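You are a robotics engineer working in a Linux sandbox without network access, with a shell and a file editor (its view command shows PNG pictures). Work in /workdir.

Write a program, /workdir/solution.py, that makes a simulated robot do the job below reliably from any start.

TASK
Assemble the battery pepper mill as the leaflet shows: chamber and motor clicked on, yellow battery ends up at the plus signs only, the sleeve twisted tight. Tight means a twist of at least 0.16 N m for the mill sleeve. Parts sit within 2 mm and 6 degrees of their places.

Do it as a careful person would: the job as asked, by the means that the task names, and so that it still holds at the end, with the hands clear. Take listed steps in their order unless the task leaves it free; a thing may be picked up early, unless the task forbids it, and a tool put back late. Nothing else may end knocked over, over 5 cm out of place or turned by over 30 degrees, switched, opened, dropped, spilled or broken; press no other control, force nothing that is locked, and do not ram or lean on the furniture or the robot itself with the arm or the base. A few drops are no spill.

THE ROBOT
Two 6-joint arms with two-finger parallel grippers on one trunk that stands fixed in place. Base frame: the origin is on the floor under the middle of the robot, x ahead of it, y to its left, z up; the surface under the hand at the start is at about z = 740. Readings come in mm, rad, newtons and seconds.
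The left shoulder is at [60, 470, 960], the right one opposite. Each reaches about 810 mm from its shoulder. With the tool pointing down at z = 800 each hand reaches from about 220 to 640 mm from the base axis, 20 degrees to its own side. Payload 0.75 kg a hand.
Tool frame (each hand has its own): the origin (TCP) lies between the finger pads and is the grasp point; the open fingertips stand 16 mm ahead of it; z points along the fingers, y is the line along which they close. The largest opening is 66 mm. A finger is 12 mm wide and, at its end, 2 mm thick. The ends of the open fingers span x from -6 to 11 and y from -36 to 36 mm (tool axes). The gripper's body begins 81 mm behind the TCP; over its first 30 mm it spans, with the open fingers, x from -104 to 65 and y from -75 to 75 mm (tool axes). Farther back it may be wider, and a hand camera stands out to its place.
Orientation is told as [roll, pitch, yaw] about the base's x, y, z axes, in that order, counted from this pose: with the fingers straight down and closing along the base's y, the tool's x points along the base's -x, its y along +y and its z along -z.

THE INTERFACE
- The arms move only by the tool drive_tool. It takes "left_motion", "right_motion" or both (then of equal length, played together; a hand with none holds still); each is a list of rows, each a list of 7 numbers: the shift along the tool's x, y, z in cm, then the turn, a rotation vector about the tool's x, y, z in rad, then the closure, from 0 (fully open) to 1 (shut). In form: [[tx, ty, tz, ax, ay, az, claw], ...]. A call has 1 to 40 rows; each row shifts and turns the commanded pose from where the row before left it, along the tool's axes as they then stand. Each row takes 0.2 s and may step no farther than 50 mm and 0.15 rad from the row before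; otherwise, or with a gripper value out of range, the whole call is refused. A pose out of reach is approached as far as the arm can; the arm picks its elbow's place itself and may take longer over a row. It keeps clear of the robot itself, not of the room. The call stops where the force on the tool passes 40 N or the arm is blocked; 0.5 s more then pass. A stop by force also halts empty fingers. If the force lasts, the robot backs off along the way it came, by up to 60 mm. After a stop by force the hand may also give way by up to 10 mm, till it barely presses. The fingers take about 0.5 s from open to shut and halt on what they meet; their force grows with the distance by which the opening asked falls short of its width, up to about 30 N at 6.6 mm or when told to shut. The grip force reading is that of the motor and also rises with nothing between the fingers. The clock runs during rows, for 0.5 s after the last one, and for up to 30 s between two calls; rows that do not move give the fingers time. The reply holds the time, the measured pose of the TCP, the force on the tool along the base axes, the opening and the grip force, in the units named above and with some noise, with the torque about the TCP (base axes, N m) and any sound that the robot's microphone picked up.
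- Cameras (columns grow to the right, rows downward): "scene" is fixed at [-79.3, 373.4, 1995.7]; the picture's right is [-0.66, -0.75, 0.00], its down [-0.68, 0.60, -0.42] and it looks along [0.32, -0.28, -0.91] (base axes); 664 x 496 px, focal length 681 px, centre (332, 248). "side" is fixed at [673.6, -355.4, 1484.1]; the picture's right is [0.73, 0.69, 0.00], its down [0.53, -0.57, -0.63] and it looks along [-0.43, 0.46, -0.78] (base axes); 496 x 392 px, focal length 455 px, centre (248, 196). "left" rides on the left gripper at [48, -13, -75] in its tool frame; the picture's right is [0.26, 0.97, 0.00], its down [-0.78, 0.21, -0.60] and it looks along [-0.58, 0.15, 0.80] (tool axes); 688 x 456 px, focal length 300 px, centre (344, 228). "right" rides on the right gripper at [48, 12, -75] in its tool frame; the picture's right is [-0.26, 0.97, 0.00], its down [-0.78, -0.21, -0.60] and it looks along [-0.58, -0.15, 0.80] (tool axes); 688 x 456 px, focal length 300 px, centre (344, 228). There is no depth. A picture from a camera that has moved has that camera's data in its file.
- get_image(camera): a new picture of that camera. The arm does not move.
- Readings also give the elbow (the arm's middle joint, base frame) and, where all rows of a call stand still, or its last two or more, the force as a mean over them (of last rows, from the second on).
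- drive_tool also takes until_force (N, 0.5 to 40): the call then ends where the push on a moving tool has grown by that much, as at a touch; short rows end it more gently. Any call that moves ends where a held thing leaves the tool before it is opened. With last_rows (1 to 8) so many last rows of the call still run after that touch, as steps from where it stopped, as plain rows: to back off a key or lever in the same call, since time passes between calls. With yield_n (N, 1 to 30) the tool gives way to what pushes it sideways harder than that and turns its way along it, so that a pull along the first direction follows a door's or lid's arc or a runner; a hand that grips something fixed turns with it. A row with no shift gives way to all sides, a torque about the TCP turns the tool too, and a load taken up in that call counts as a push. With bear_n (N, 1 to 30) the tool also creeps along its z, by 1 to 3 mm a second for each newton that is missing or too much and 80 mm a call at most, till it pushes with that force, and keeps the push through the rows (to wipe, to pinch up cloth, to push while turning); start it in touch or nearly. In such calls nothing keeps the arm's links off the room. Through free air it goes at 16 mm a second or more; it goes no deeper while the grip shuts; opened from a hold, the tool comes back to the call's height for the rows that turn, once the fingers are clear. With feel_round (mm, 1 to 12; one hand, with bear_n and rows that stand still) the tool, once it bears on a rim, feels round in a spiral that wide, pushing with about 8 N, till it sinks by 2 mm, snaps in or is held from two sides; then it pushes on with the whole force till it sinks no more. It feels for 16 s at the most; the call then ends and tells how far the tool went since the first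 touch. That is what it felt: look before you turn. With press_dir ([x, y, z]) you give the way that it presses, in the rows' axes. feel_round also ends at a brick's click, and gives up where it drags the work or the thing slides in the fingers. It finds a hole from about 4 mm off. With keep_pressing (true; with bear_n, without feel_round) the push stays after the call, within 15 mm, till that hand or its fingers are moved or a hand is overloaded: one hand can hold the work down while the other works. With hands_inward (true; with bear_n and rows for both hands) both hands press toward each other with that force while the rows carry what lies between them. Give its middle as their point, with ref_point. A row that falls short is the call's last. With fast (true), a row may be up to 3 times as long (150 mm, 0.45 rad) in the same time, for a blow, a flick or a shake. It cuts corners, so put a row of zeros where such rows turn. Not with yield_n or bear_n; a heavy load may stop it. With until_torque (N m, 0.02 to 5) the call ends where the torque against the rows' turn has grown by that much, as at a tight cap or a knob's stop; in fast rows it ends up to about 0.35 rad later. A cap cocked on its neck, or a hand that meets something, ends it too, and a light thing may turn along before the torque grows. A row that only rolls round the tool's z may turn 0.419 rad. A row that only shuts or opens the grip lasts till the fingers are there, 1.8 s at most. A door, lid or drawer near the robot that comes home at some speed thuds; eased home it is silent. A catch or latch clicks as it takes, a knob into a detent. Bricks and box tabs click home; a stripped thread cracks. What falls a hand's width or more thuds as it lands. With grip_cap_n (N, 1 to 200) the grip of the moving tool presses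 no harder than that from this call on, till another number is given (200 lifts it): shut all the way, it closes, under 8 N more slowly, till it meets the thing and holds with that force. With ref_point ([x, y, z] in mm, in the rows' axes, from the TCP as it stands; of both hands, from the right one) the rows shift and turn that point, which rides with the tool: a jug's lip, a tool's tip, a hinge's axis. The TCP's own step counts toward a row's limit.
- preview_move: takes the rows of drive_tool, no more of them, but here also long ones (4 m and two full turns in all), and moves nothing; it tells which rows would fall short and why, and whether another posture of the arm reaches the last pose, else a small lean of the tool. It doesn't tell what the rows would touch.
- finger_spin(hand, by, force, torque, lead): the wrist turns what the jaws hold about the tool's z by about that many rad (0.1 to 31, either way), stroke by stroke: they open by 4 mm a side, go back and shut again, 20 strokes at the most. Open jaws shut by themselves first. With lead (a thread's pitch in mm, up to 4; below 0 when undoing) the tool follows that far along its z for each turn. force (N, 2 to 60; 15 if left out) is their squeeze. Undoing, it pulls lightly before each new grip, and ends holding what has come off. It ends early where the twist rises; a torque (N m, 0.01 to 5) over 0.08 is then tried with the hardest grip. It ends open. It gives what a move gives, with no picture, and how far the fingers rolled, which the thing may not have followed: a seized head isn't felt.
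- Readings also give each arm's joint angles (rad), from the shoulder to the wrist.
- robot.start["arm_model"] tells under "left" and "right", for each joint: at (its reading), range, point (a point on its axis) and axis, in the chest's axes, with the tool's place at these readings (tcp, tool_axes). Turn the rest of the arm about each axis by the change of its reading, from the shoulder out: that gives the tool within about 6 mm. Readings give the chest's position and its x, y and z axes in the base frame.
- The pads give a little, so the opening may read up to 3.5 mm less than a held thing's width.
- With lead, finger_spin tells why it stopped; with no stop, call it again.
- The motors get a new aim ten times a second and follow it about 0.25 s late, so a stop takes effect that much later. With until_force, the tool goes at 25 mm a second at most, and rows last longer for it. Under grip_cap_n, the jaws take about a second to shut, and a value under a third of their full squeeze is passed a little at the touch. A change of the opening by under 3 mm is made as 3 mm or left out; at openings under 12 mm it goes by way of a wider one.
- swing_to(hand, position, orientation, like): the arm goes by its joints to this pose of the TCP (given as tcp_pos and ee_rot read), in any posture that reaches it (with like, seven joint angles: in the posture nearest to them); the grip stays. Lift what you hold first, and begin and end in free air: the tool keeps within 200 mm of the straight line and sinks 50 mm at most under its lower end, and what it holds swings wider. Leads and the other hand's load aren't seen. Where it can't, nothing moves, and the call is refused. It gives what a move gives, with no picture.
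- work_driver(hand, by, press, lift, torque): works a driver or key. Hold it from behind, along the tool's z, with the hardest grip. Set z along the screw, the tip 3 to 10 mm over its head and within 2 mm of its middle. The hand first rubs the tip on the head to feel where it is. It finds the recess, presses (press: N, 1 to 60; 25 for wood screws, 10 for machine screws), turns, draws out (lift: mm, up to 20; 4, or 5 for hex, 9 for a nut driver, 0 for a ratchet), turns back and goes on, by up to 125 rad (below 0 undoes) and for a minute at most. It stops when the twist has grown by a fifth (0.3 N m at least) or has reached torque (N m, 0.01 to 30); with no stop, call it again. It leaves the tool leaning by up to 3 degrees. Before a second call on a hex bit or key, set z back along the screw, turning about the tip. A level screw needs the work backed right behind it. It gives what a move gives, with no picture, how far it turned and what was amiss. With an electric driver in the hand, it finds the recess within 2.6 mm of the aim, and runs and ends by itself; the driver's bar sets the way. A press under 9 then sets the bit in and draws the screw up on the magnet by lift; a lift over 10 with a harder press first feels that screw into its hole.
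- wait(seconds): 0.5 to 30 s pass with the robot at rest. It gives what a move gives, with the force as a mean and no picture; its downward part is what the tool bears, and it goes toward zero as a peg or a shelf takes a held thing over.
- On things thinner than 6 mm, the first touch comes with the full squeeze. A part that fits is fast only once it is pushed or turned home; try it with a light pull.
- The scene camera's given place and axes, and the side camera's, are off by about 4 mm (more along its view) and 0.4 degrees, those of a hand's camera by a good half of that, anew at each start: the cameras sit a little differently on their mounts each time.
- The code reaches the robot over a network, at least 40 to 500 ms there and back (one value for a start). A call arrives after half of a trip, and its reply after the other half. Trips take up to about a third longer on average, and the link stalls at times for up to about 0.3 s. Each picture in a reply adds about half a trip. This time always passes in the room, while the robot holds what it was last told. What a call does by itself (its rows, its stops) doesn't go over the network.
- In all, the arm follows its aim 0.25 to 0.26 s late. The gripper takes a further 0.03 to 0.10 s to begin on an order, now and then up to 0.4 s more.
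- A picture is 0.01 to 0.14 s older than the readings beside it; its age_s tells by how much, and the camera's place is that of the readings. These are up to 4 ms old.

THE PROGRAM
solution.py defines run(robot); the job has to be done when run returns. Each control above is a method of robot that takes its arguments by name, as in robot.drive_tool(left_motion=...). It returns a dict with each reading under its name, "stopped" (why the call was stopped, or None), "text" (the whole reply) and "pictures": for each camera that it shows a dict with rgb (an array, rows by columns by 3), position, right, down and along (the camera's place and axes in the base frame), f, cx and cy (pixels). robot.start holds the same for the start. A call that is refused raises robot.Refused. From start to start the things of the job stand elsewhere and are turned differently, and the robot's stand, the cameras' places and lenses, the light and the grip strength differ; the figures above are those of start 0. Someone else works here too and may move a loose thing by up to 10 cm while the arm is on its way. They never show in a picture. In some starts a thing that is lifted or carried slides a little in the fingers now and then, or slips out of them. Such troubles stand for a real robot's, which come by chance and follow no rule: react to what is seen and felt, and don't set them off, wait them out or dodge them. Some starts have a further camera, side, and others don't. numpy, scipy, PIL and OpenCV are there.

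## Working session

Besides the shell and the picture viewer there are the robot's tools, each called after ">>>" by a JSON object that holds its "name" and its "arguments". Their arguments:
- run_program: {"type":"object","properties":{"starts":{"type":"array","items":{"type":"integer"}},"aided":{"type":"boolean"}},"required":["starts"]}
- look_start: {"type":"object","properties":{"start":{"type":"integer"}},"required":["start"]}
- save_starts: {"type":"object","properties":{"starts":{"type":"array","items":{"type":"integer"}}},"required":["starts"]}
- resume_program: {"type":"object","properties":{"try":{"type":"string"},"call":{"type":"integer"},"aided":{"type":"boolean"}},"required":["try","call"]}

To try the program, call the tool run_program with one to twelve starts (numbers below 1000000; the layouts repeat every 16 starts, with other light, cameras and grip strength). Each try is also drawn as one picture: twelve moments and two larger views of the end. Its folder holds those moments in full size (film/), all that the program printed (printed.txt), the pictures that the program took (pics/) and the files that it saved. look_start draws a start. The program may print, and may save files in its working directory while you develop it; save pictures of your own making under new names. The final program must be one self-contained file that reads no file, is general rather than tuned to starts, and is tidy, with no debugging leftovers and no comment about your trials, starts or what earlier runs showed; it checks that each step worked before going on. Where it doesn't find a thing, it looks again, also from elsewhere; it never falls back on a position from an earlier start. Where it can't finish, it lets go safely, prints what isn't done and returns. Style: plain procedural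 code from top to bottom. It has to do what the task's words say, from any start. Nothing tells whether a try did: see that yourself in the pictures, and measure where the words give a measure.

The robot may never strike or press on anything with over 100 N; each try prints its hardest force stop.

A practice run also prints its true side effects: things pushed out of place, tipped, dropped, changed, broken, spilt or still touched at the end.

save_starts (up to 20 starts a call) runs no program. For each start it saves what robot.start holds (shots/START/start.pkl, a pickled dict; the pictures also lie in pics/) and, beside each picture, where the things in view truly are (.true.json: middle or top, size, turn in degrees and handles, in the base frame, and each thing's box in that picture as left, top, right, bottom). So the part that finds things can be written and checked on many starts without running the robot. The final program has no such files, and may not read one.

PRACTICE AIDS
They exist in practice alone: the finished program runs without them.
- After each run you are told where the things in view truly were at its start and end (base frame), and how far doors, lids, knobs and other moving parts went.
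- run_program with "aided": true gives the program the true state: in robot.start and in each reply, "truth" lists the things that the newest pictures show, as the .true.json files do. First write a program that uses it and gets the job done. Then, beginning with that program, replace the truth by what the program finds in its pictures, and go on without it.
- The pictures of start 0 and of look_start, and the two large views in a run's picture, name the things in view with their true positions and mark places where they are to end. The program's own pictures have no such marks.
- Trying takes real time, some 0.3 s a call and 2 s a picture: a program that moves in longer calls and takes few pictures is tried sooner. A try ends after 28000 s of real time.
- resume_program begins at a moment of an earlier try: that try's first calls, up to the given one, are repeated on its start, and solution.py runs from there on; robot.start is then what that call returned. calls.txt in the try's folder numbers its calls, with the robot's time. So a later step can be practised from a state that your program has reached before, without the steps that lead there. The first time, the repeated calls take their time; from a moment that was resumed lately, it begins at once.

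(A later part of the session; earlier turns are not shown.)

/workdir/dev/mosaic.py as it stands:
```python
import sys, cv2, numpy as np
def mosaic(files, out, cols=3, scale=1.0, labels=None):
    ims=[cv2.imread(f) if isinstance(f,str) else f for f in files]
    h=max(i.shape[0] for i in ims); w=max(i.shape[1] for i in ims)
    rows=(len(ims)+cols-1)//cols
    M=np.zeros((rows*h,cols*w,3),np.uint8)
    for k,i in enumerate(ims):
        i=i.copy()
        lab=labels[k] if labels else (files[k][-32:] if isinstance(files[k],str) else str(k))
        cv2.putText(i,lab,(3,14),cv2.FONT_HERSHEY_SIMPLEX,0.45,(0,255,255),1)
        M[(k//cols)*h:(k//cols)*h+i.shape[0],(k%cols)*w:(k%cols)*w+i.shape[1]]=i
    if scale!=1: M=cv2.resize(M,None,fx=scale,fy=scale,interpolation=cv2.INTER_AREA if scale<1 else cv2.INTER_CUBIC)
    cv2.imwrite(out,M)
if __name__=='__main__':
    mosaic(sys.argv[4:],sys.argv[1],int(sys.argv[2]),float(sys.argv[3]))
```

```bash
cd /workdir
mkdir -p dev/src; cat > dev/src/a_head.py <<'E'
"""Assembles the battery pepper mill.

The program calibrates both arms from their own pictures, finds the parts, and then fits them
one by one in the order of the leaflet. Lengths are in mm and angles in rad, in the base frame.
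"""
import itertools
from types import SimpleNamespace as Record

import cv2
import numpy as np
from scipy import ndimage, sparse
from scipy.spatial.transform import Rotation

HANDS = ('left', 'right')
OTHER = {'left': 'right', 'right': 'left'}
UP = np.array([0.0, 0.0, 1.0])

ARM = {}
WORLD = Record()


class Trouble(Exception):
    """A step did not work out; the text says what was seen or felt."""


# ---------------------------------------------------------------- geometry

def unit(v):
    return v / np.linalg.norm(v, axis=-1, keepdims=True)


def norm(v):
    return np.linalg.norm(v, axis=-1)


def turn(vector):
    return Rotation.from_rotvec(vector).as_matrix()


def turn_vector(matrix):
    return Rotation.from_matrix(matrix).as_rotvec()


def about(axis, angle):
    """Rotation matrices about the x, y or z axis (0, 1, 2), for one angle or an array of them."""
    c, s = np.cos(angle), np.sin(angle)
    i, j = (axis + 1) % 3, (axis + 2) % 3
    m = np.zeros(np.shape(angle) + (3, 3))
    m[..., axis, axis] = 1.0
    m[..., i, i], m[..., j, j], m[..., i, j], m[..., j, i] = c, c, -s, s
    return m


def angle_between(a, b):
    return float(np.arctan2(norm(np.cross(a, b)), np.dot(a, b)))


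def turn_onto(a, b):
    """The smallest rotation that takes direction a to direction b."""
    axis = np.cross(a, b)
    if norm(axis) < 1e-9:
        axis = np.cross(a, np.eye(3)[np.argmin(np.abs(a))])
    return turn(unit(axis) * angle_between(a, b))


def heading(azimuth, elevation=0.0):
    return np.array([np.cos(azimuth) * np.cos(elevation), np.sin(azimuth) * np.cos(elevation),
                     np.sin(elevation)])


def tool_axes(azimuth, dip, roll):
    """A tool that points to the azimuth, dipping below the level; at roll 0 its camera is below."""
    return about(2, azimuth) @ about(1, np.pi / 2 + dip) @ about(2, roll)


def wrap(angle):
    return (angle + np.pi) % (2 * np.pi) - np.pi


E
cat > dev/src/b_kin.py <<'E'
# ---------------------------------------------------------------- kinematics

SIDE = {'left': 1.0, 'right': -1.0}
SHOULDER = {hand: np.array([60.0, 470.0 * SIDE[hand], 960.0]) for hand in HANDS}
UPPER_ARM = np.array([59.55, 0.0, 300.0])
FOREARM, WRIST_TO_TCP = 300.0, 199.75
FULL_OPENING = 66.0
# The wrist is kept bent to one side, so no path crosses its singular straight posture.
JOINT_LOW = np.array([-2.9, -1.7, 0.36, -2.95, 0.22, -2.95])
JOINT_HIGH = np.array([2.9, 1.15, 2.95, 2.95, 2.08, 2.95])


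def chain(hand, q):
    """Joint axes, points on them, and the TCP's place and axes, for one or many postures."""
    q = np.asarray(q, float)
    sign = -SIDE[hand]
    waist = about(2, sign * q[..., 0])
    upper = waist @ about(1, q[..., 1])
    fore = upper @ about(1, q[..., 2])
    rolled = fore @ about(2, sign * q[..., 3])
    rot = rolled @ about(1, q[..., 4]) @ about(2, sign * q[..., 5])
    elbow = SHOULDER[hand] + upper @ UPPER_ARM
    wrist = elbow + FOREARM * fore[..., 2]
    shoulder = np.broadcast_to(SHOULDER[hand], elbow.shape)
    axes = np.stack([sign * waist[..., 2], waist[..., 1], waist[..., 1], sign * fore[..., 2],
                     rolled[..., 1], sign * rot[..., 2]], axis=-2)
    points = np.stack([shoulder, shoulder, elbow, wrist, wrist, wrist], axis=-2)
    return axes, points, wrist + WRIST_TO_TCP * rot[..., 2], rot


def forward(hand, q):
    return chain(hand, q)[2:]


def jacobian(hand, q, point=None):
    """How a point of the tool (the TCP if none is given) shifts and turns with each joint."""
    axes, points, tcp, _ = chain(hand, q)
    return np.vstack([np.cross(axes, (tcp if point is None else point) - points).T, axes.T])


def inverse(hand, pos, rot):
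    """The posture for a pose of the TCP, or None where it is outside the working range."""
    sign = -SIDE[hand]
    x, y, z = pos - WRIST_TO_TCP * rot[:, 2] - SHOULDER[hand]
    upper, crank = norm(UPPER_ARM), np.arctan2(UPPER_ARM[0], UPPER_ARM[2])
    cosine = (x * x + y * y + z * z - upper ** 2 - FOREARM ** 2) / (2 * upper * FOREARM)
    if abs(cosine) > 1:
        return None
    bend, azimuth = np.arccos(cosine), np.arctan2(y, x)
    lean = (np.arctan2(np.hypot(x, y), z)
            - np.arctan2(FOREARM * np.sin(bend), upper + FOREARM * np.cos(bend)))
    m = (about(2, azimuth) @ about(1, lean + bend)).T @ rot
    q = np.array([sign * azimuth, lean - crank, bend + crank, sign * np.arctan2(m[1, 2], m[0, 2]),
                  np.arccos(np.clip(m[2, 2], -1, 1)), sign * np.arctan2(m[2, 1], -m[2, 0])])
    return q if np.all(q >= JOINT_LOW) and np.all(q <= JOINT_HIGH) else None


def posture_near(hand, pos, rot, q):
    """The posture for a pose that lies close to that of posture q."""
    weight = np.array([1, 1, 1, 200, 200, 200.0])
    for _ in range(4):
        p, r = forward(hand, q)
        jac = jacobian(hand, q) * weight[:, None]
        miss = np.r_[pos - p, turn_vector(rot @ r.T)] * weight
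        q = q + np.linalg.solve(jac.T @ jac + 25 * np.eye(6), jac.T @ miss)
    return q


E
cat > dev/src/c_move.py <<'E'
# ---------------------------------------------------------------- moving the arms

# How far each joint rests from its command after moving up or down, because of friction.
LAG_RISING = np.array([-0.003, -0.014, -0.007, -0.004, -0.006, -0.005])
LAG_FALLING = np.array([0.003, 0.027, 0.005, 0.002, 0.008, 0.005])
LEVER = np.array([500.0, 500.0, 400.0, 200.0, 250.0, 60.0])


def take_readings(reply):
    for hand, arm in ARM.items():
        arm.read_pos = np.array(reply[hand + '_tcp_pos'])
        arm.read_rot = (Rotation.from_euler('xyz', reply[hand + '_ee_rot']).as_matrix()
                        @ np.diag([-1.0, 1.0, -1.0]))
        joints = np.delete(reply[hand + '_joint angles'], 2)
        arm.read = posture_near(hand, arm.read_pos, arm.read_rot, joints)
        arm.width = reply[hand + '_width']
        arm.force = np.array(reply[hand + '_ft_force'])
        arm.moment = np.array(reply[hand + '_moment'])
    WORLD.reply = reply
    return reply


def start_arms(robot):
    WORLD.robot = robot
    for hand in HANDS:
        ARM[hand] = Record(offset=np.zeros(6), mount=np.zeros(6), claw=0.0, held=None,
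                           rising=LAG_RISING.copy(), falling=LAG_FALLING.copy(), biases=[])
    take_readings(robot.start)
    for arm in ARM.values():
        arm.command = arm.read.copy()


def posture(hand):
    """The true joint angles: the readings plus the calibrated offsets."""
    return ARM[hand].read + ARM[hand].offset


def tool_pose(hand):
    return forward(hand, posture(hand))


def rows_through(hand, commands):
    """Rows of drive_tool that take the command through these postures, straight in joint space."""
    arm = ARM[hand]
    rows, last = [], arm.command
    for command in commands:
        for count in itertools.count(max(1, int(np.abs(command - last).max() / 0.2 + 0.999))):
            pos, rot = forward(hand, np.linspace(last, command, count + 1))
            shifts = np.einsum('nji,nj->ni', rot[:-1], np.diff(pos, axis=0))
            turns = turn_vector(rot[:-1].transpose(0, 2, 1) @ rot[1:])
            if norm(shifts).max() < 48 and norm(turns).max() < 0.145:
                break
        rows += np.c_[shifts / 10, turns, np.full(count, arm.claw)].tolist()
        last = command
    return rows


def still_rows(hand, count):
    return [[0.0] * 6 + [ARM[hand].claw] for _ in range(count)]


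def drive(commands, rest=0, **options):
    """Plays lists of commanded postures, one list for each hand named. Tells why it stopped."""
    rows = {hand: rows_through(hand, path) for hand, path in commands.items()}
    length = max(len(r) for r in rows.values()) + rest
    rows = {hand: r + still_rows(hand, length - len(r)) for hand, r in rows.items()}
    for first in range(0, length, 40):
        motions = {hand + '_motion': r[first:first + 40] for hand, r in rows.items()}
        reply = take_readings(WORLD.robot.drive_tool(**motions, **options))
        if reply['stopped']:
            for hand in commands:
                ARM[hand].command = ARM[hand].read.copy()
            return reply['stopped']
        short = [hand for hand in commands if any(key.startswith(hand + ' hand') for key in reply)]
        if short:
            for hand in commands:
                anchor(hand)
            return 'a row fell short'
    for hand, path in commands.items():
        if len(path):
            ARM[hand].command = np.array(path[-1])
    return None


def anchor(hand):
    """Makes the commanded pose known again by commanding the pose that is read."""
    arm = ARM[hand]
    take_readings(WORLD.robot.swing_to(
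        hand=hand, position=WORLD.reply[hand + '_tcp_pos'], orientation=WORLD.reply[hand + '_ee_rot'],
        like=WORLD.reply[hand + '_joint angles']))


def commands_along(hand, path):
    """Commands that lead the true joints along a path, each joint led by its friction lag."""
    arm = ARM[hand]
    last, lag, commands = posture(hand), arm.read - arm.command, []
    for q in path:
        step = q - last
        moving = np.abs(step) * LEVER > 0.2
        lag = np.where(moving, np.where(step > 0, arm.rising, arm.falling), lag)
        last = np.where(moving, q, last)
        commands.append(last - arm.offset - lag)
    return commands


def follow(hand, path, rest=0, **options):
    """Moves along true postures and learns the lag of the joints that moved in the last leg."""
    arm = ARM[hand]
    before = path[-2] if len(path) > 1 else posture(hand)
    stopped = drive({hand: commands_along(hand, path)}, rest, **options)
    if not stopped:
        lag, moved = arm.read - arm.command, (posture(hand) - before) * LEVER
        wanted = (path[-1] - before) * LEVER
        rose, fell = (moved > 0.3) & (wanted > 0.2), (moved < -0.3) & (wanted < -0.2)
        arm.rising += rose * 0.6 * (np.clip(lag, LAG_RISING - 0.02, LAG_RISING + 0.02) - arm.rising)
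        arm.falling += fell * 0.6 * (np.clip(lag, LAG_FALLING - 0.02, LAG_FALLING + 0.02) - arm.falling)
    return stopped


def set_opening(hand, width, **options):
    ARM[hand].claw = float(np.clip(1 - width / FULL_OPENING, 0, 1))
    return drive({hand: []}, rest=1, **options)


E
cat > dev/src/d_cam.py <<'E'
# ---------------------------------------------------------------- cameras

def camera_mount(hand, error=np.zeros(6)):
    """Place and axes of a hand's camera in its tool frame, with the mounting error applied."""
    s = SIDE[hand]
    along = unit(np.array([-0.5769, 0.1527 * s, 0.8024]))
    right = unit(np.cross([0.0, 0.0, s], along) * -s)
    axes = np.stack([right, np.cross(along, right), along], axis=1)
    return np.array([47.65, -12.7 * s, -75.05]) + error[:3], turn(error[3:]) @ axes


def place_view(view):
    """Works out where a hand's picture was taken from, with the present calibration."""
    arm = ARM[view.camera]
    bias = np.median(arm.biases, axis=0)
    place, axes = camera_mount(view.camera)
    rot = turn(-bias[3:]) @ view.given_rot @ axes.T
    view.read = posture_near(view.camera, view.given_pos - bias[:3] - rot @ place, rot, view.read)
    view.tool_pos, view.tool_rot = forward(view.camera, view.read + arm.offset)
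    place, axes = camera_mount(view.camera, arm.mount)
    view.pos, view.rot = view.tool_pos + view.tool_rot @ place, view.tool_rot @ axes


def make_view(camera, picture):
    rot = np.array([picture['right'], picture['down'], picture['along']]).T
    view = Record(camera=camera, rgb=np.asarray(picture['rgb'], np.uint8), f=picture['f'],
                  centre=np.array([picture['cx'] - 0.5, picture['cy'] - 0.5]),
                  pos=np.array(picture['position'], float), rot=turn(turn_vector(rot)))
    if camera in HANDS:
        arm = ARM[camera]
        place, axes = camera_mount(camera)
        arm.biases.append(np.r_[view.pos - arm.read_pos - arm.read_rot @ place,
                                turn_vector(view.rot @ (arm.read_rot @ axes).T)])
        view.given_pos, view.given_rot, view.read, view.width = view.pos, view.rot, arm.read, arm.width
        place_view(view)
    return view


def look(camera):
    return make_view(camera, WORLD.robot.get_image(camera=camera)['pictures'][camera])


def project(view, points):
    """Pixel positions and depths of points."""
    local = (points - view.pos) @ view.rot
    depth = local[..., 2]
    return local[..., :2] / np.maximum(depth, 1.0)[..., None] * view.f + view.centre, depth


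def rays(view, pixels):
    pixels = np.asarray(pixels, float)
    return unit(np.concatenate([(pixels - view.centre) / view.f, np.ones(pixels.shape[:-1] + (1,))],
                               axis=-1) @ view.rot.T)


E
cat > dev/survey_design.py <<'E'
exec(''.join(open(f'dev/src/{n}.py').read() for n in ('a_head','b_kin','c_move','d_cam')))
np.set_printoptions(precision=2,suppress=True,linewidth=200)
print(camera_mount('left')[1].T,camera_mount('right')[1].T)
d=np.radians
SV=[(300,330,960,-40,90,40),(400,380,960,-20,80,20),(430,230,950,-40,75,40),(330,150,950,-50,90,50),
    (400,130,980,20,45,-10),(400,200,980,-110,45,-60),(380,260,960,-40,90,-50),(380,150,960,-40,90,-140),(420,200,1000,-75,25,-150),(400,130,980,-10,35,150),(400,300,960,-40,90,130)]
for s in SV:
    q=inverse('left',np.array(s[:3],float),tool_axes(*d(s[3:]))); print(s,q)
E
python3 dev/survey_design.py
```

```text
[[ 0.26  0.97  0.  ]
 [-0.78  0.21 -0.6 ]
 [-0.58  0.15  0.8 ]] [[-0.26  0.97  0.  ]
 [-0.78 -0.21 -0.6 ]
 [-0.58 -0.15  0.8 ]]
(300, 330, 960, -40, 90, 40) [ 0.53 -0.2   2.14  0.    1.21 -0.87]
(400, 380, 960, -20, 80, 20) [ 0.25 -0.08  2.01  0.02  1.03 -0.46]
(430, 230, 950, -40, 75, 40) [ 0.56  0.17  1.76  0.04  0.96 -0.86]
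(330, 150, 950, -50, 90, 50) [ 0.87  0.25  1.61  0.    1.28 -0.88]
(400, 130, 980, 20, 45, -10) [ 1.08  0.35  1.57 -0.84  1.23  1.9 ]
(400, 200, 980, -110, 45, -60) [ 0.34  0.26  1.7   0.82  1.31 -0.81]
(380, 260, 960, -40, 90, -50) [0.58 0.13 1.75 0.   1.26 0.76]
(380, 150, 960, -40, 90, -140) [ 0.79  0.35  1.43 -0.    1.36  2.53]
(420, 200, 1000, -75, 25, -150) [0.29 0.07 2.11 1.47 0.88 0.6 ]
(400, 130, 980, -10, 35, 150) [ 1.05  0.14  1.97 -1.23  0.73 -0.89]
(400, 300, 960, -40, 90, 130) [ 0.46  0.12  1.76  0.    1.26 -2.5 ]
```

```bash
cd /workdir; cat > dev/survey_design.py <<'E'
exec(''.join(open(f'dev/src/{n}.py').read() for n in ('a_head','b_kin','c_move','d_cam')))
import pickle,glob
np.set_printoptions(precision=2,suppress=True,linewidth=200)
G=np.array([cv2.cvtColor(pickle.load(open(f,'rb'))['pictures']['left']['rgb'],cv2.COLOR_RGB2GRAY) for f in glob.glob('shots/*/start.pkl')])
mask=cv2.erode((np.percentile(G,60,axis=0)>55).astype(np.uint8),np.ones((21,21),np.uint8),borderValue=0)
rng=np.random.default_rng(0); h='left'
X=np.c_[rng.uniform(240,650,150),rng.uniform(-150,520,150),np.full(150,745)]
t=rng.uniform(0,1,120); X=np.r_[X,np.c_[590+96*t,rng.uniform(-100,300,120),740+265*t]]
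gx,gy=np.meshgrid(np.arange(250,650,30),np.arange(-10,500,30)); GR=np.c_[gx.ravel(),gy.ravel(),np.full(gx.size,760)]
def cam(q,th):
    p,R=forward(h,q+th[:6]); c,M=camera_mount(h,th[6:]); return Record(pos=p+R@c,rot=R@M,f=299.5,centre=np.array([343.5,227.5]))
def vis(v,P):
    uv,dp=project(v,P); u=np.round(uv).astype(int); ok=(dp>20)&(u[:,0]>=0)&(u[:,0]<688)&(u[:,1]>=0)&(u[:,1]<456)
    ok[ok]=mask[u[ok,1],u[ok,0]]>0; return ok,dp
box=np.array([[x,y,z] for x in(-104,65) for y in(-75,75) for z in(-81,-160)]+[[0,36,16],[0,-36,16]])
def safe(q):
    p,R=forward(h,q); P=p+box@R.T
    return P[:,2].min()>930 and (P[:,0]<470+np.clip(P[:,2]-740,0,400)*0.36).all() and P[:,1].min()>-60
C=[]
while len(C)<1500:
    dip=rng.choice([90,90,90,75,60,45,30]); s=(rng.integers(24,52)*10,rng.integers(3,45)*10,rng.integers(95,101)*10,rng.integers(-12,7)*10 if dip<90 else 0,dip,rng.integers(-18,18)*10)
    q=inverse(h,np.array(s[:3],float),tool_axes(*np.radians(s[3:])))
    if q is None or not safe(q) or q[4]<0.45 or abs(q[3])>2 or abs(q[5])>2.6 or q[2]<0.8: continue
    v=cam(q,np.zeros(12)); ok,dp=vis(v,X); ok&=norm(X-v.pos)<450
    J=np.stack([(project(cam(q,np.eye(12)[k]*1e-5),X)[0]-project(v,X)[0])/1e-5 for k in range(12)],-1)*ok[:,None,None]
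    JX=np.stack([(project(v,X+np.eye(3)[k]*1e-3)[0]-project(v,X)[0])/1e-3 for k in range(3)],-1)*ok[:,None,None]
    cv,dp=vis(v,GR); dd=unit(GR-v.pos); cv=cv*np.clip(300/dp,0,1.1)**2*(dd[:,2]<-0.62)
    C.append((s,q,np.einsum('nij,nik->jk',J,J),np.einsum('nij,nik->njk',J,JX),np.einsum('nij,nik->njk',JX,JX),cv))
W=[inverse(h,np.array(p,float),tool_axes(*np.radians(o))) for p,o in (((420,80,790),(0,90,0)),((420,80,880),(-60,45,170)),((420,80,950),(-80,0,180)),((500,350,760),(0,90,180)),((420,80,950),(-10,0,180)))]
JW=np.concatenate([jacobian(h,q)*np.array([1,1,1,60,60,60])[:,None] for q in W])
def score(ids):
    A=sum(C[i][2] for i in ids); B=sum(C[i][3] for i in ids); D=sum(C[i][4] for i in ids)+1e-6*np.eye(3)
    H=(A-np.einsum('nij,njk,nlk->il',B,np.linalg.inv(D),B))/1.5**2+np.diag(1/np.array([1e-4]+[0.05]*5+[2]*3+[0.004]*3)**2)
    S=np.linalg.inv(H); e=np.sqrt(np.trace(JW@S[:6,:6]@JW.T)/len(W)+np.trace(S[6:9,6:9]))
    cov=sum(C[i][5] for i in ids); L=sum(np.abs(C[a][1]-C[b][1]).max() for a,b in zip(ids,ids[1:]))
    return e+0.5*np.mean(np.clip(4-cov,0,4)**2)+0.03*L,e,cov.min(),np.percentile(cov,10),L
ids=list(rng.choice(len(C),13)); best=score(ids)
for it in range(30000):
    n=ids.copy(); r=rng.random()
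    if r<0.6: n[rng.integers(13)]=rng.integers(len(C))
    elif r<0.8: n.pop(rng.integers(13)); n.insert(rng.integers(13),rng.integers(len(C)))
    else: a,b=sorted(rng.choice(14,2,False)); n[a:b]=n[a:b][::-1]
    s=score(n)
    if s[0]<best[0]+0.03*(1-it/30000)*rng.exponential() and all(safe(C[a][1]*t+C[b][1]*(1-t)) for a,b in zip(n,n[1:]) for t in (.25,.5,.75)): ids,best=n,s
print(best)
for i in ids: print(tuple(int(x) for x in C[i][0]),C[i][1])
print(sum(C[i][5] for i in ids).reshape(gx.shape).round().astype(int))
E
time python3 dev/survey_design.py
```

```text
(np.float64(1.1601574021204382), np.float64(0.8618682802344043), np.float64(2.1342974124711738), np.float64(3.573831196770654), np.float64(7.998227024570274))
(260, 430, 980, -30, 30, 40) [-0.75 -0.98  2.88  1.13  1.15 -2.42]
(480, 200, 960, 30, 60, -170) [ 0.76  0.4   1.43 -0.54  1.2  -1.85]
(350, 180, 1000, 40, 30, -160) [ 1.2   0.34  1.65 -0.96  1.62 -1.4 ]
(330, 240, 1000, 40, 60, 170) [ 0.99  0.02  1.84 -0.53  1.38 -1.15]
(450, 260, 950, 0, 90, 70) [ 0.49  0.33  1.5  -0.    1.32 -0.73]
(380, 380, 970, -90, 60, -110) [-0.03 -0.05  2.03  0.56  1.23  0.11]
(450, 320, 970, -60, 45, -110) [0.09 0.   2.09 0.95 0.79 0.35]
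(410, 290, 1000, -110, 45, -170) [0.12 0.2  1.71 0.76 1.49 0.99]
(400, 380, 990, -110, 75, -150) [0.12 0.03 1.79 0.26 1.39 0.76]
(440, 150, 980, 0, 90, -10) [ 0.7   0.5   1.11 -0.    1.52  0.87]
(260, 60, 1000, 0, 90, 20) [ 1.12  0.34  1.3  -0.    1.5   0.77]
(290, 70, 960, 0, 90, 10) [ 1.05  0.38  1.38 -0.    1.38  0.87]
(320, 340, 990, -40, 45, -170) [ 0.25 -0.61  2.55  0.62  0.55  2.1 ]
[[ 3  4  4  4  5  5  5  3  4  4  4  4  3  3]
 [ 4  4  5  5  5  4  5  4  4  4  4  4  3  3]
 [ 4  5  6  5  5  5  5  5  4  4  3  4  4  4]
 [ 7  5  6  6  5  5  6  6  5  4  3  6  4  4]
 [ 7  8  8  6  6  5  8  7  6  5  5  6  6  4]
 [ 8  8  8  7  6  8  8  6  7  7  6  7  6  5]
 [ 7  7  8  7  7  6  9  8  7  7  7  6  6  5]
 [ 6  6  7  7 10  9  9  8  8  7  7  6  5  5]
 [ 6  6  7  9 11 10 10 10  9  8  7  6  5  4]
 [ 4  6  7 10 11 12 11 10  9  9  8  6  6  5]
 [ 4  4  7  9 10  9  9  8  9  7  8  7  6  4]
 [ 4  4  8 10 10  9  8  8  7  7  7  8  4  4]
 [ 3  8  9 10 10  9  8  7  5  8  6  5  5  4]
 [ 3  4  8  8 10  7  7  5  4  6  7  6  5  5]
 [ 5  5  6  6  7  4  4  5  4  5  5  5  6  5]
 [ 5  5  3  5  5  4  4  5  5  4  4  3  3  3]
 [ 2  3  3  4  5  5  4  4  4  3  3  3  3  3]]
real	0m44.975s
user	0m44.724s
sys	0m0.323s
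```

```bash
cd /workdir; cat > dev/src/e_cal.py <<'E'
# ---------------------------------------------------------------- calibration

# Poses of the left hand for the survey (x, y, z, azimuth, dip, roll); the right hand mirrors them.
SURVEY = [(290, 70, 965, 0, 90, 10), (260, 60, 1000, 0, 90, 20), (440, 150, 980, 0, 90, -10),
          (400, 380, 990, -110, 75, -150), (410, 290, 1000, -110, 45, -170), (320, 340, 990, -40, 45, -170),
          (450, 320, 970, -60, 45, -110), (380, 380, 970, -90, 60, -110), (450, 260, 955, 0, 90, 70),
          (330, 240, 1000, 40, 60, 170), (350, 180, 1000, 40, 30, -160), (480, 200, 965, 30, 60, -170),
          (300, 420, 980, -30, 38, 40)]
PARKING = (300, 340, 1020, 0, 90, 0)
CALIBRATION_SPREAD = np.tile([0.03, 0.02, 0.02, 0.04, 0.04, 0.08, 2, 2, 2, 0.003, 0.003, 0.003], 2)


def mirrored_posture(hand, pose):
    x, y, z, azimuth, dip, roll = pose
    s = SIDE[hand]
    return inverse(hand, np.array([x, s * y, z], float), tool_axes(*np.radians([s * azimuth, dip, s * roll])))


def features(view):
    grey = cv2.cvtColor(view.rgb, cv2.COLOR_RGB2GRAY)
    grey = np.clip(grey * (150.0 / max(np.percentile(grey, 70), 30)), 0, 255).astype(np.uint8)
    free = cv2.erode(1 - own_fingers(view), np.ones((11, 11), np.uint8))
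    spots, descriptors = cv2.SIFT_create(1500, contrastThreshold=0.012, enable_precise_upscale=True
                                         ).detectAndCompute(grey, free)
    if descriptors is None:
        return np.zeros((0, 2)), np.zeros((0, 128), np.float32)
    return np.array([s.pt for s in spots]), np.sqrt(descriptors / descriptors.sum(axis=1, keepdims=True))


def match_features(a, b, slack):
    """Index pairs of like features whose rays meet, within slack rad, over the table."""
    if min(len(a.spots), len(b.spots)) < 10 or norm(a.pos - b.pos) < 25:
        return []
    ray_a, ray_b = rays(a, a.spots), rays(b, b.spots)
    across = unit(np.cross(unit(b.pos - a.pos), ray_a))
    distance = 2 - 2 * a.descriptors @ b.descriptors.T + 9.0 * (np.abs(across @ ray_b.T) > 2 * slack + 0.03)
    best = distance.argmin(axis=1)
    first, second = np.partition(distance, 1, axis=1)[:, :2].T
    index = np.flatnonzero((first < 0.6 * second) & (first < 0.3)
                           & (distance.argmin(axis=0)[best] == np.arange(len(best))))
    index = index[np.abs((across[index] * ray_b[best[index]]).sum(axis=1)) < slack]
    if slack > 0.02:
        if len(index) < 12:
            return []
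        inliers = cv2.findEssentialMat((a.spots[index] - a.centre) / a.f, (b.spots[best[index]] - b.centre) / b.f,
                                       np.eye(3), cv2.RANSAC, 0.999, 0.8 / a.f)[1]
        index = index[inliers.ravel() > 0] if inliers is not None and inliers.sum() >= 10 else []
    return [(i, best[i]) for i in index]


def meeting_point(origins, directions):
    """The point nearest to some rays, and how well they fix it (0 for parallel rays)."""
    across = np.eye(3) - directions[:, :, None] * directions[:, None, :]
    total = across.sum(axis=0)
    return (np.linalg.solve(total + 1e-9 * np.eye(3), np.einsum('nij,nj->i', across, origins)),
            np.linalg.eigvalsh(total)[0])


def feature_tracks(views, slack):
    """Points seen in three pictures or more, and their sightings (view, point, column, row)."""
    group = {}
    for i, j in itertools.combinations(range(len(views)), 2):
        for m, n in match_features(views[i], views[j], slack):
            a, b = group.setdefault((i, m), [(i, m)]), group.setdefault((j, n), [(j, n)])
            if a is not b and not {v for v, _ in a} & {v for v, _ in b}:
                a += b
                group.update({key: a for key in b})
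    points, sightings = [], []
    for track in {id(t): t for t in group.values() if len(t) >= 3}.values():
        origins = np.array([views[i].pos for i, _ in track])
        directions = np.array([rays(views[i], views[i].spots[k]) for i, k in track])
        point, spread = meeting_point(origins, directions)
        if (spread > 0.02 and 690 < point[2] < 1030
                and norm(unit(point - origins) - directions).max() < slack + 0.01):
            sightings += [(i, len(points), *views[i].spots[k]) for i, k in track]
            points.append(point)
    return np.array(points), np.array(sightings)


def adjust_bundle(views, points, sightings, scales):
    """Fits joint offsets, camera mounts and points to the sightings. Gives the misses in pixels."""
    seen_by, which = sightings[:, 0].astype(int), sightings[:, 1].astype(int)
    for scale in scales:
        miss = np.zeros((len(which), 2))
        by_point, by_arm = np.zeros((len(which), 2, 3)), np.zeros((len(which), 2, 24))
        for i, view in enumerate(views):
            rows = seen_by == i
            pixels, depth = project(view, points[which[rows]])
            miss[rows] = pixels - sightings[rows, 2:]
            slope = np.concatenate([np.broadcast_to(view.f * np.eye(2), (len(depth), 2, 2)),
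                                    (view.centre - pixels)[:, :, None]], axis=2)
            by_point[rows] = slope / np.maximum(depth, 20)[:, None, None] @ view.rot.T
            by_pose = np.concatenate([-by_point[rows], np.cross(
                by_point[rows], (points[which[rows]] - view.pos)[:, None, :])], axis=2)
            motion = np.c_[jacobian(view.camera, view.read + ARM[view.camera].offset, view.pos),
                           np.kron(np.eye(2), view.tool_rot)]
            first = 12 * HANDS.index(view.camera)
            by_arm[rows, :, first:first + 12] = by_pose @ motion
        weight = 1 / (1 + (norm(miss) / scale) ** 2) / max(scale, 1.0) ** 2
        own, mixed, pull = np.zeros((len(points), 3, 3)), np.zeros((len(points), 24, 3)), np.zeros((len(points), 3))
        np.add.at(own, which, np.einsum('n,nki,nkj->nij', weight, by_point, by_point))
        np.add.at(mixed, which, np.einsum('n,nki,nkj->nij', weight, by_arm, by_point))
        np.add.at(pull, which, np.einsum('n,nki,nk->ni', weight, by_point, miss))
        own = np.linalg.inv(own + 1e-7 * np.eye(3))
        values = np.concatenate([np.r_[ARM[hand].offset, ARM[hand].mount] for hand in HANDS])
        normal = (np.einsum('n,nki,nkj->ij', weight, by_arm, by_arm) + np.diag(CALIBRATION_SPREAD ** -2.0)
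                  - np.einsum('nij,nkj->ik', mixed @ own, mixed))
        step = -np.linalg.solve(normal, np.einsum('n,nki,nk->i', weight, by_arm, miss)
                                + values / CALIBRATION_SPREAD ** 2 - np.einsum('nij,nj->i', mixed @ own, pull))
        points -= np.einsum('nij,nj->ni', own, pull + np.einsum('nij,i->nj', mixed, step))
        for hand, value in zip(HANDS, (values + step).reshape(2, 12)):
            ARM[hand].offset, ARM[hand].mount = value[:6], value[6:]
        for view in views:
            place_view(view)
    return norm(miss), np.sqrt(np.diag(np.linalg.inv(normal)))


def calibrate(views):
    """Finds the joint offsets and camera mounts of both arms. Tells whether they are well known."""
    for view in views:
        place_view(view)
        view.spots, view.descriptors = features(view)
    for slack, scales in ((0.14, 20 * 0.7 ** np.arange(11)), (0.012, [2, 1, 1, 0.7]), (0.004, [1, 0.6, 0.5, 0.5])):
        points, sightings = feature_tracks(views, slack)
        if len(points) < 30:
            return False
        miss, doubt = adjust_bundle(views, points, sightings, scales)
        print('DEV cal', len(points), len(sightings), np.median(miss), (doubt.reshape(2, 12) * ([57.3] * 6 + [1] * 3 + [57.3] * 3)).max(0))  # DEV
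    WORLD.landmarks = points
    return np.median(miss) < 0.6 and doubt.reshape(2, 12)[:, :6].max() < 0.005


E
cat > dev/src/z_dev.py <<'E'
# ---------------------------------------------------------------- dev helpers
import pickle, time, base64, zlib
np.set_printoptions(precision=2, suppress=True, linewidth=200)
class Spy:
    def __init__(self, robot, n=0):
        self.robot = robot; self.start = robot.start; self.Refused = robot.Refused; self.n = n; self.truth = robot.start.get('truth')
    def __getattr__(self, name):
        def call(**kw):
            r = getattr(self.robot, name)(**kw); self.n += 1
            if name == 'get_image' and r.get('truth'): self.truth = r['truth']
            if name != 'get_image':
                std = ('t:', 'left_', 'right_', 'chest', 'left joints', 'right joints', 'truth')
                extra = [l for l in r['text'].split('\n') if not l.startswith(std)]
                if extra: print('   #%d %s %s: %s' % (self.n, name, {k: v for k, v in kw.items() if 'motion' not in k}, ' | '.join(extra)[:600]))
            return r
        return call
VIEWS = []
def dump(name, obj):
    pickle.dump(obj, open(name + '.pkl', 'wb'))
def slim(v):
    return Record(**{k: x for k, x in vars(v).items() if k in ('camera','rgb','f','centre','pos','rot','given_pos','given_rot','read','width','tool_pos','tool_rot','tag','n')})
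def checkpoint(name):
    w = {k: v for k, v in vars(WORLD).items() if k not in ('robot', 'reply', 'views')}
    dump('ck_' + name, (WORLD.robot.n, ARM, w)); print('CHECKPOINT', name, 'call', WORLD.robot.n, 't', WORLD.reply['t'])
def restore(robot, blob):
    n, arms, w = pickle.loads(zlib.decompress(base64.b64decode(blob)))
    ARM.update(arms); vars(WORLD).update(w); WORLD.robot = Spy(robot, n); WORLD.views = []
    take_readings(robot.start if 't' in robot.start else WORLD.robot.wait(seconds=0.5))
_look = look
def look(camera):
    v = _look(camera); v.n = WORLD.robot.n; VIEWS.append(v); return v
def dump_views(name='views'):
    dump(name, (ARM, [slim(v) for v in VIEWS]))

E
cat > dev/build.py <<'E'
import sys,glob,base64,zlib,os
# usage: build.py experiment.py [checkpoint.pkl]   |   build.py final
src=''.join(open(f).read() for f in sorted(glob.glob('dev/src/[a-y]_*.py')))
if sys.argv[1]=='final':
    src=''.join(l for l in src.splitlines(True) if not l.rstrip().endswith('# DEV'))
else:
    src+=open('dev/src/z_dev.py').read()
    if len(sys.argv)>2: src+='BLOB=%r\n'%base64.b64encode(zlib.compress(open(sys.argv[2],'rb').read())).decode()
    src+=open(sys.argv[1]).read()
compile(src,'solution.py','exec')
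open('solution.py','w').write(src.rstrip()+'\n')
E
cat > dev/load.py <<'E'
import glob,sys
sys.path.insert(0,'dev')
for _f in sorted(glob.glob('dev/src/[a-z]_*.py')): exec(compile(open(_f).read(),_f,'exec'))
from mosaic import mosaic
def load_views(f):
    a,v=pickle.load(open(f,'rb')); ARM.update(a); return v
E
cat > dev/e3.py <<'E'
def own_fingers(view):
    g=cv2.GaussianBlur(cv2.cvtColor(view.rgb,cv2.COLOR_RGB2GRAY),(0,0),3)
    return (g<35).astype(np.uint8)
def run(robot):
    start_arms(Spy(robot))
    follow('right',[mirrored_posture('right',PARKING)])
    views=[]
    for hand in HANDS:
        for pose in SURVEY:
            q=mirrored_posture(hand,pose); follow(hand,[q],rest=1); views.append(look(hand))
            print(hand,(posture(hand)-q)*1000,tool_pose(hand)[0]-forward(hand,q)[0])
        follow(hand,[mirrored_posture(hand,PARKING)])
    look('scene')
    t=time.time(); print(calibrate(views),time.time()-t)
    for h in HANDS: print(h,np.degrees(ARM[h].offset),ARM[h].mount[:3],np.degrees(ARM[h].mount[3:]),ARM[h].rising*1000,ARM[h].falling*1000)
    dump_views()
    take_readings(WORLD.robot.wait(seconds=0.5)); checkpoint('cal')
E
python3 dev/build.py dev/e3.py
```

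```text
(no output)
```

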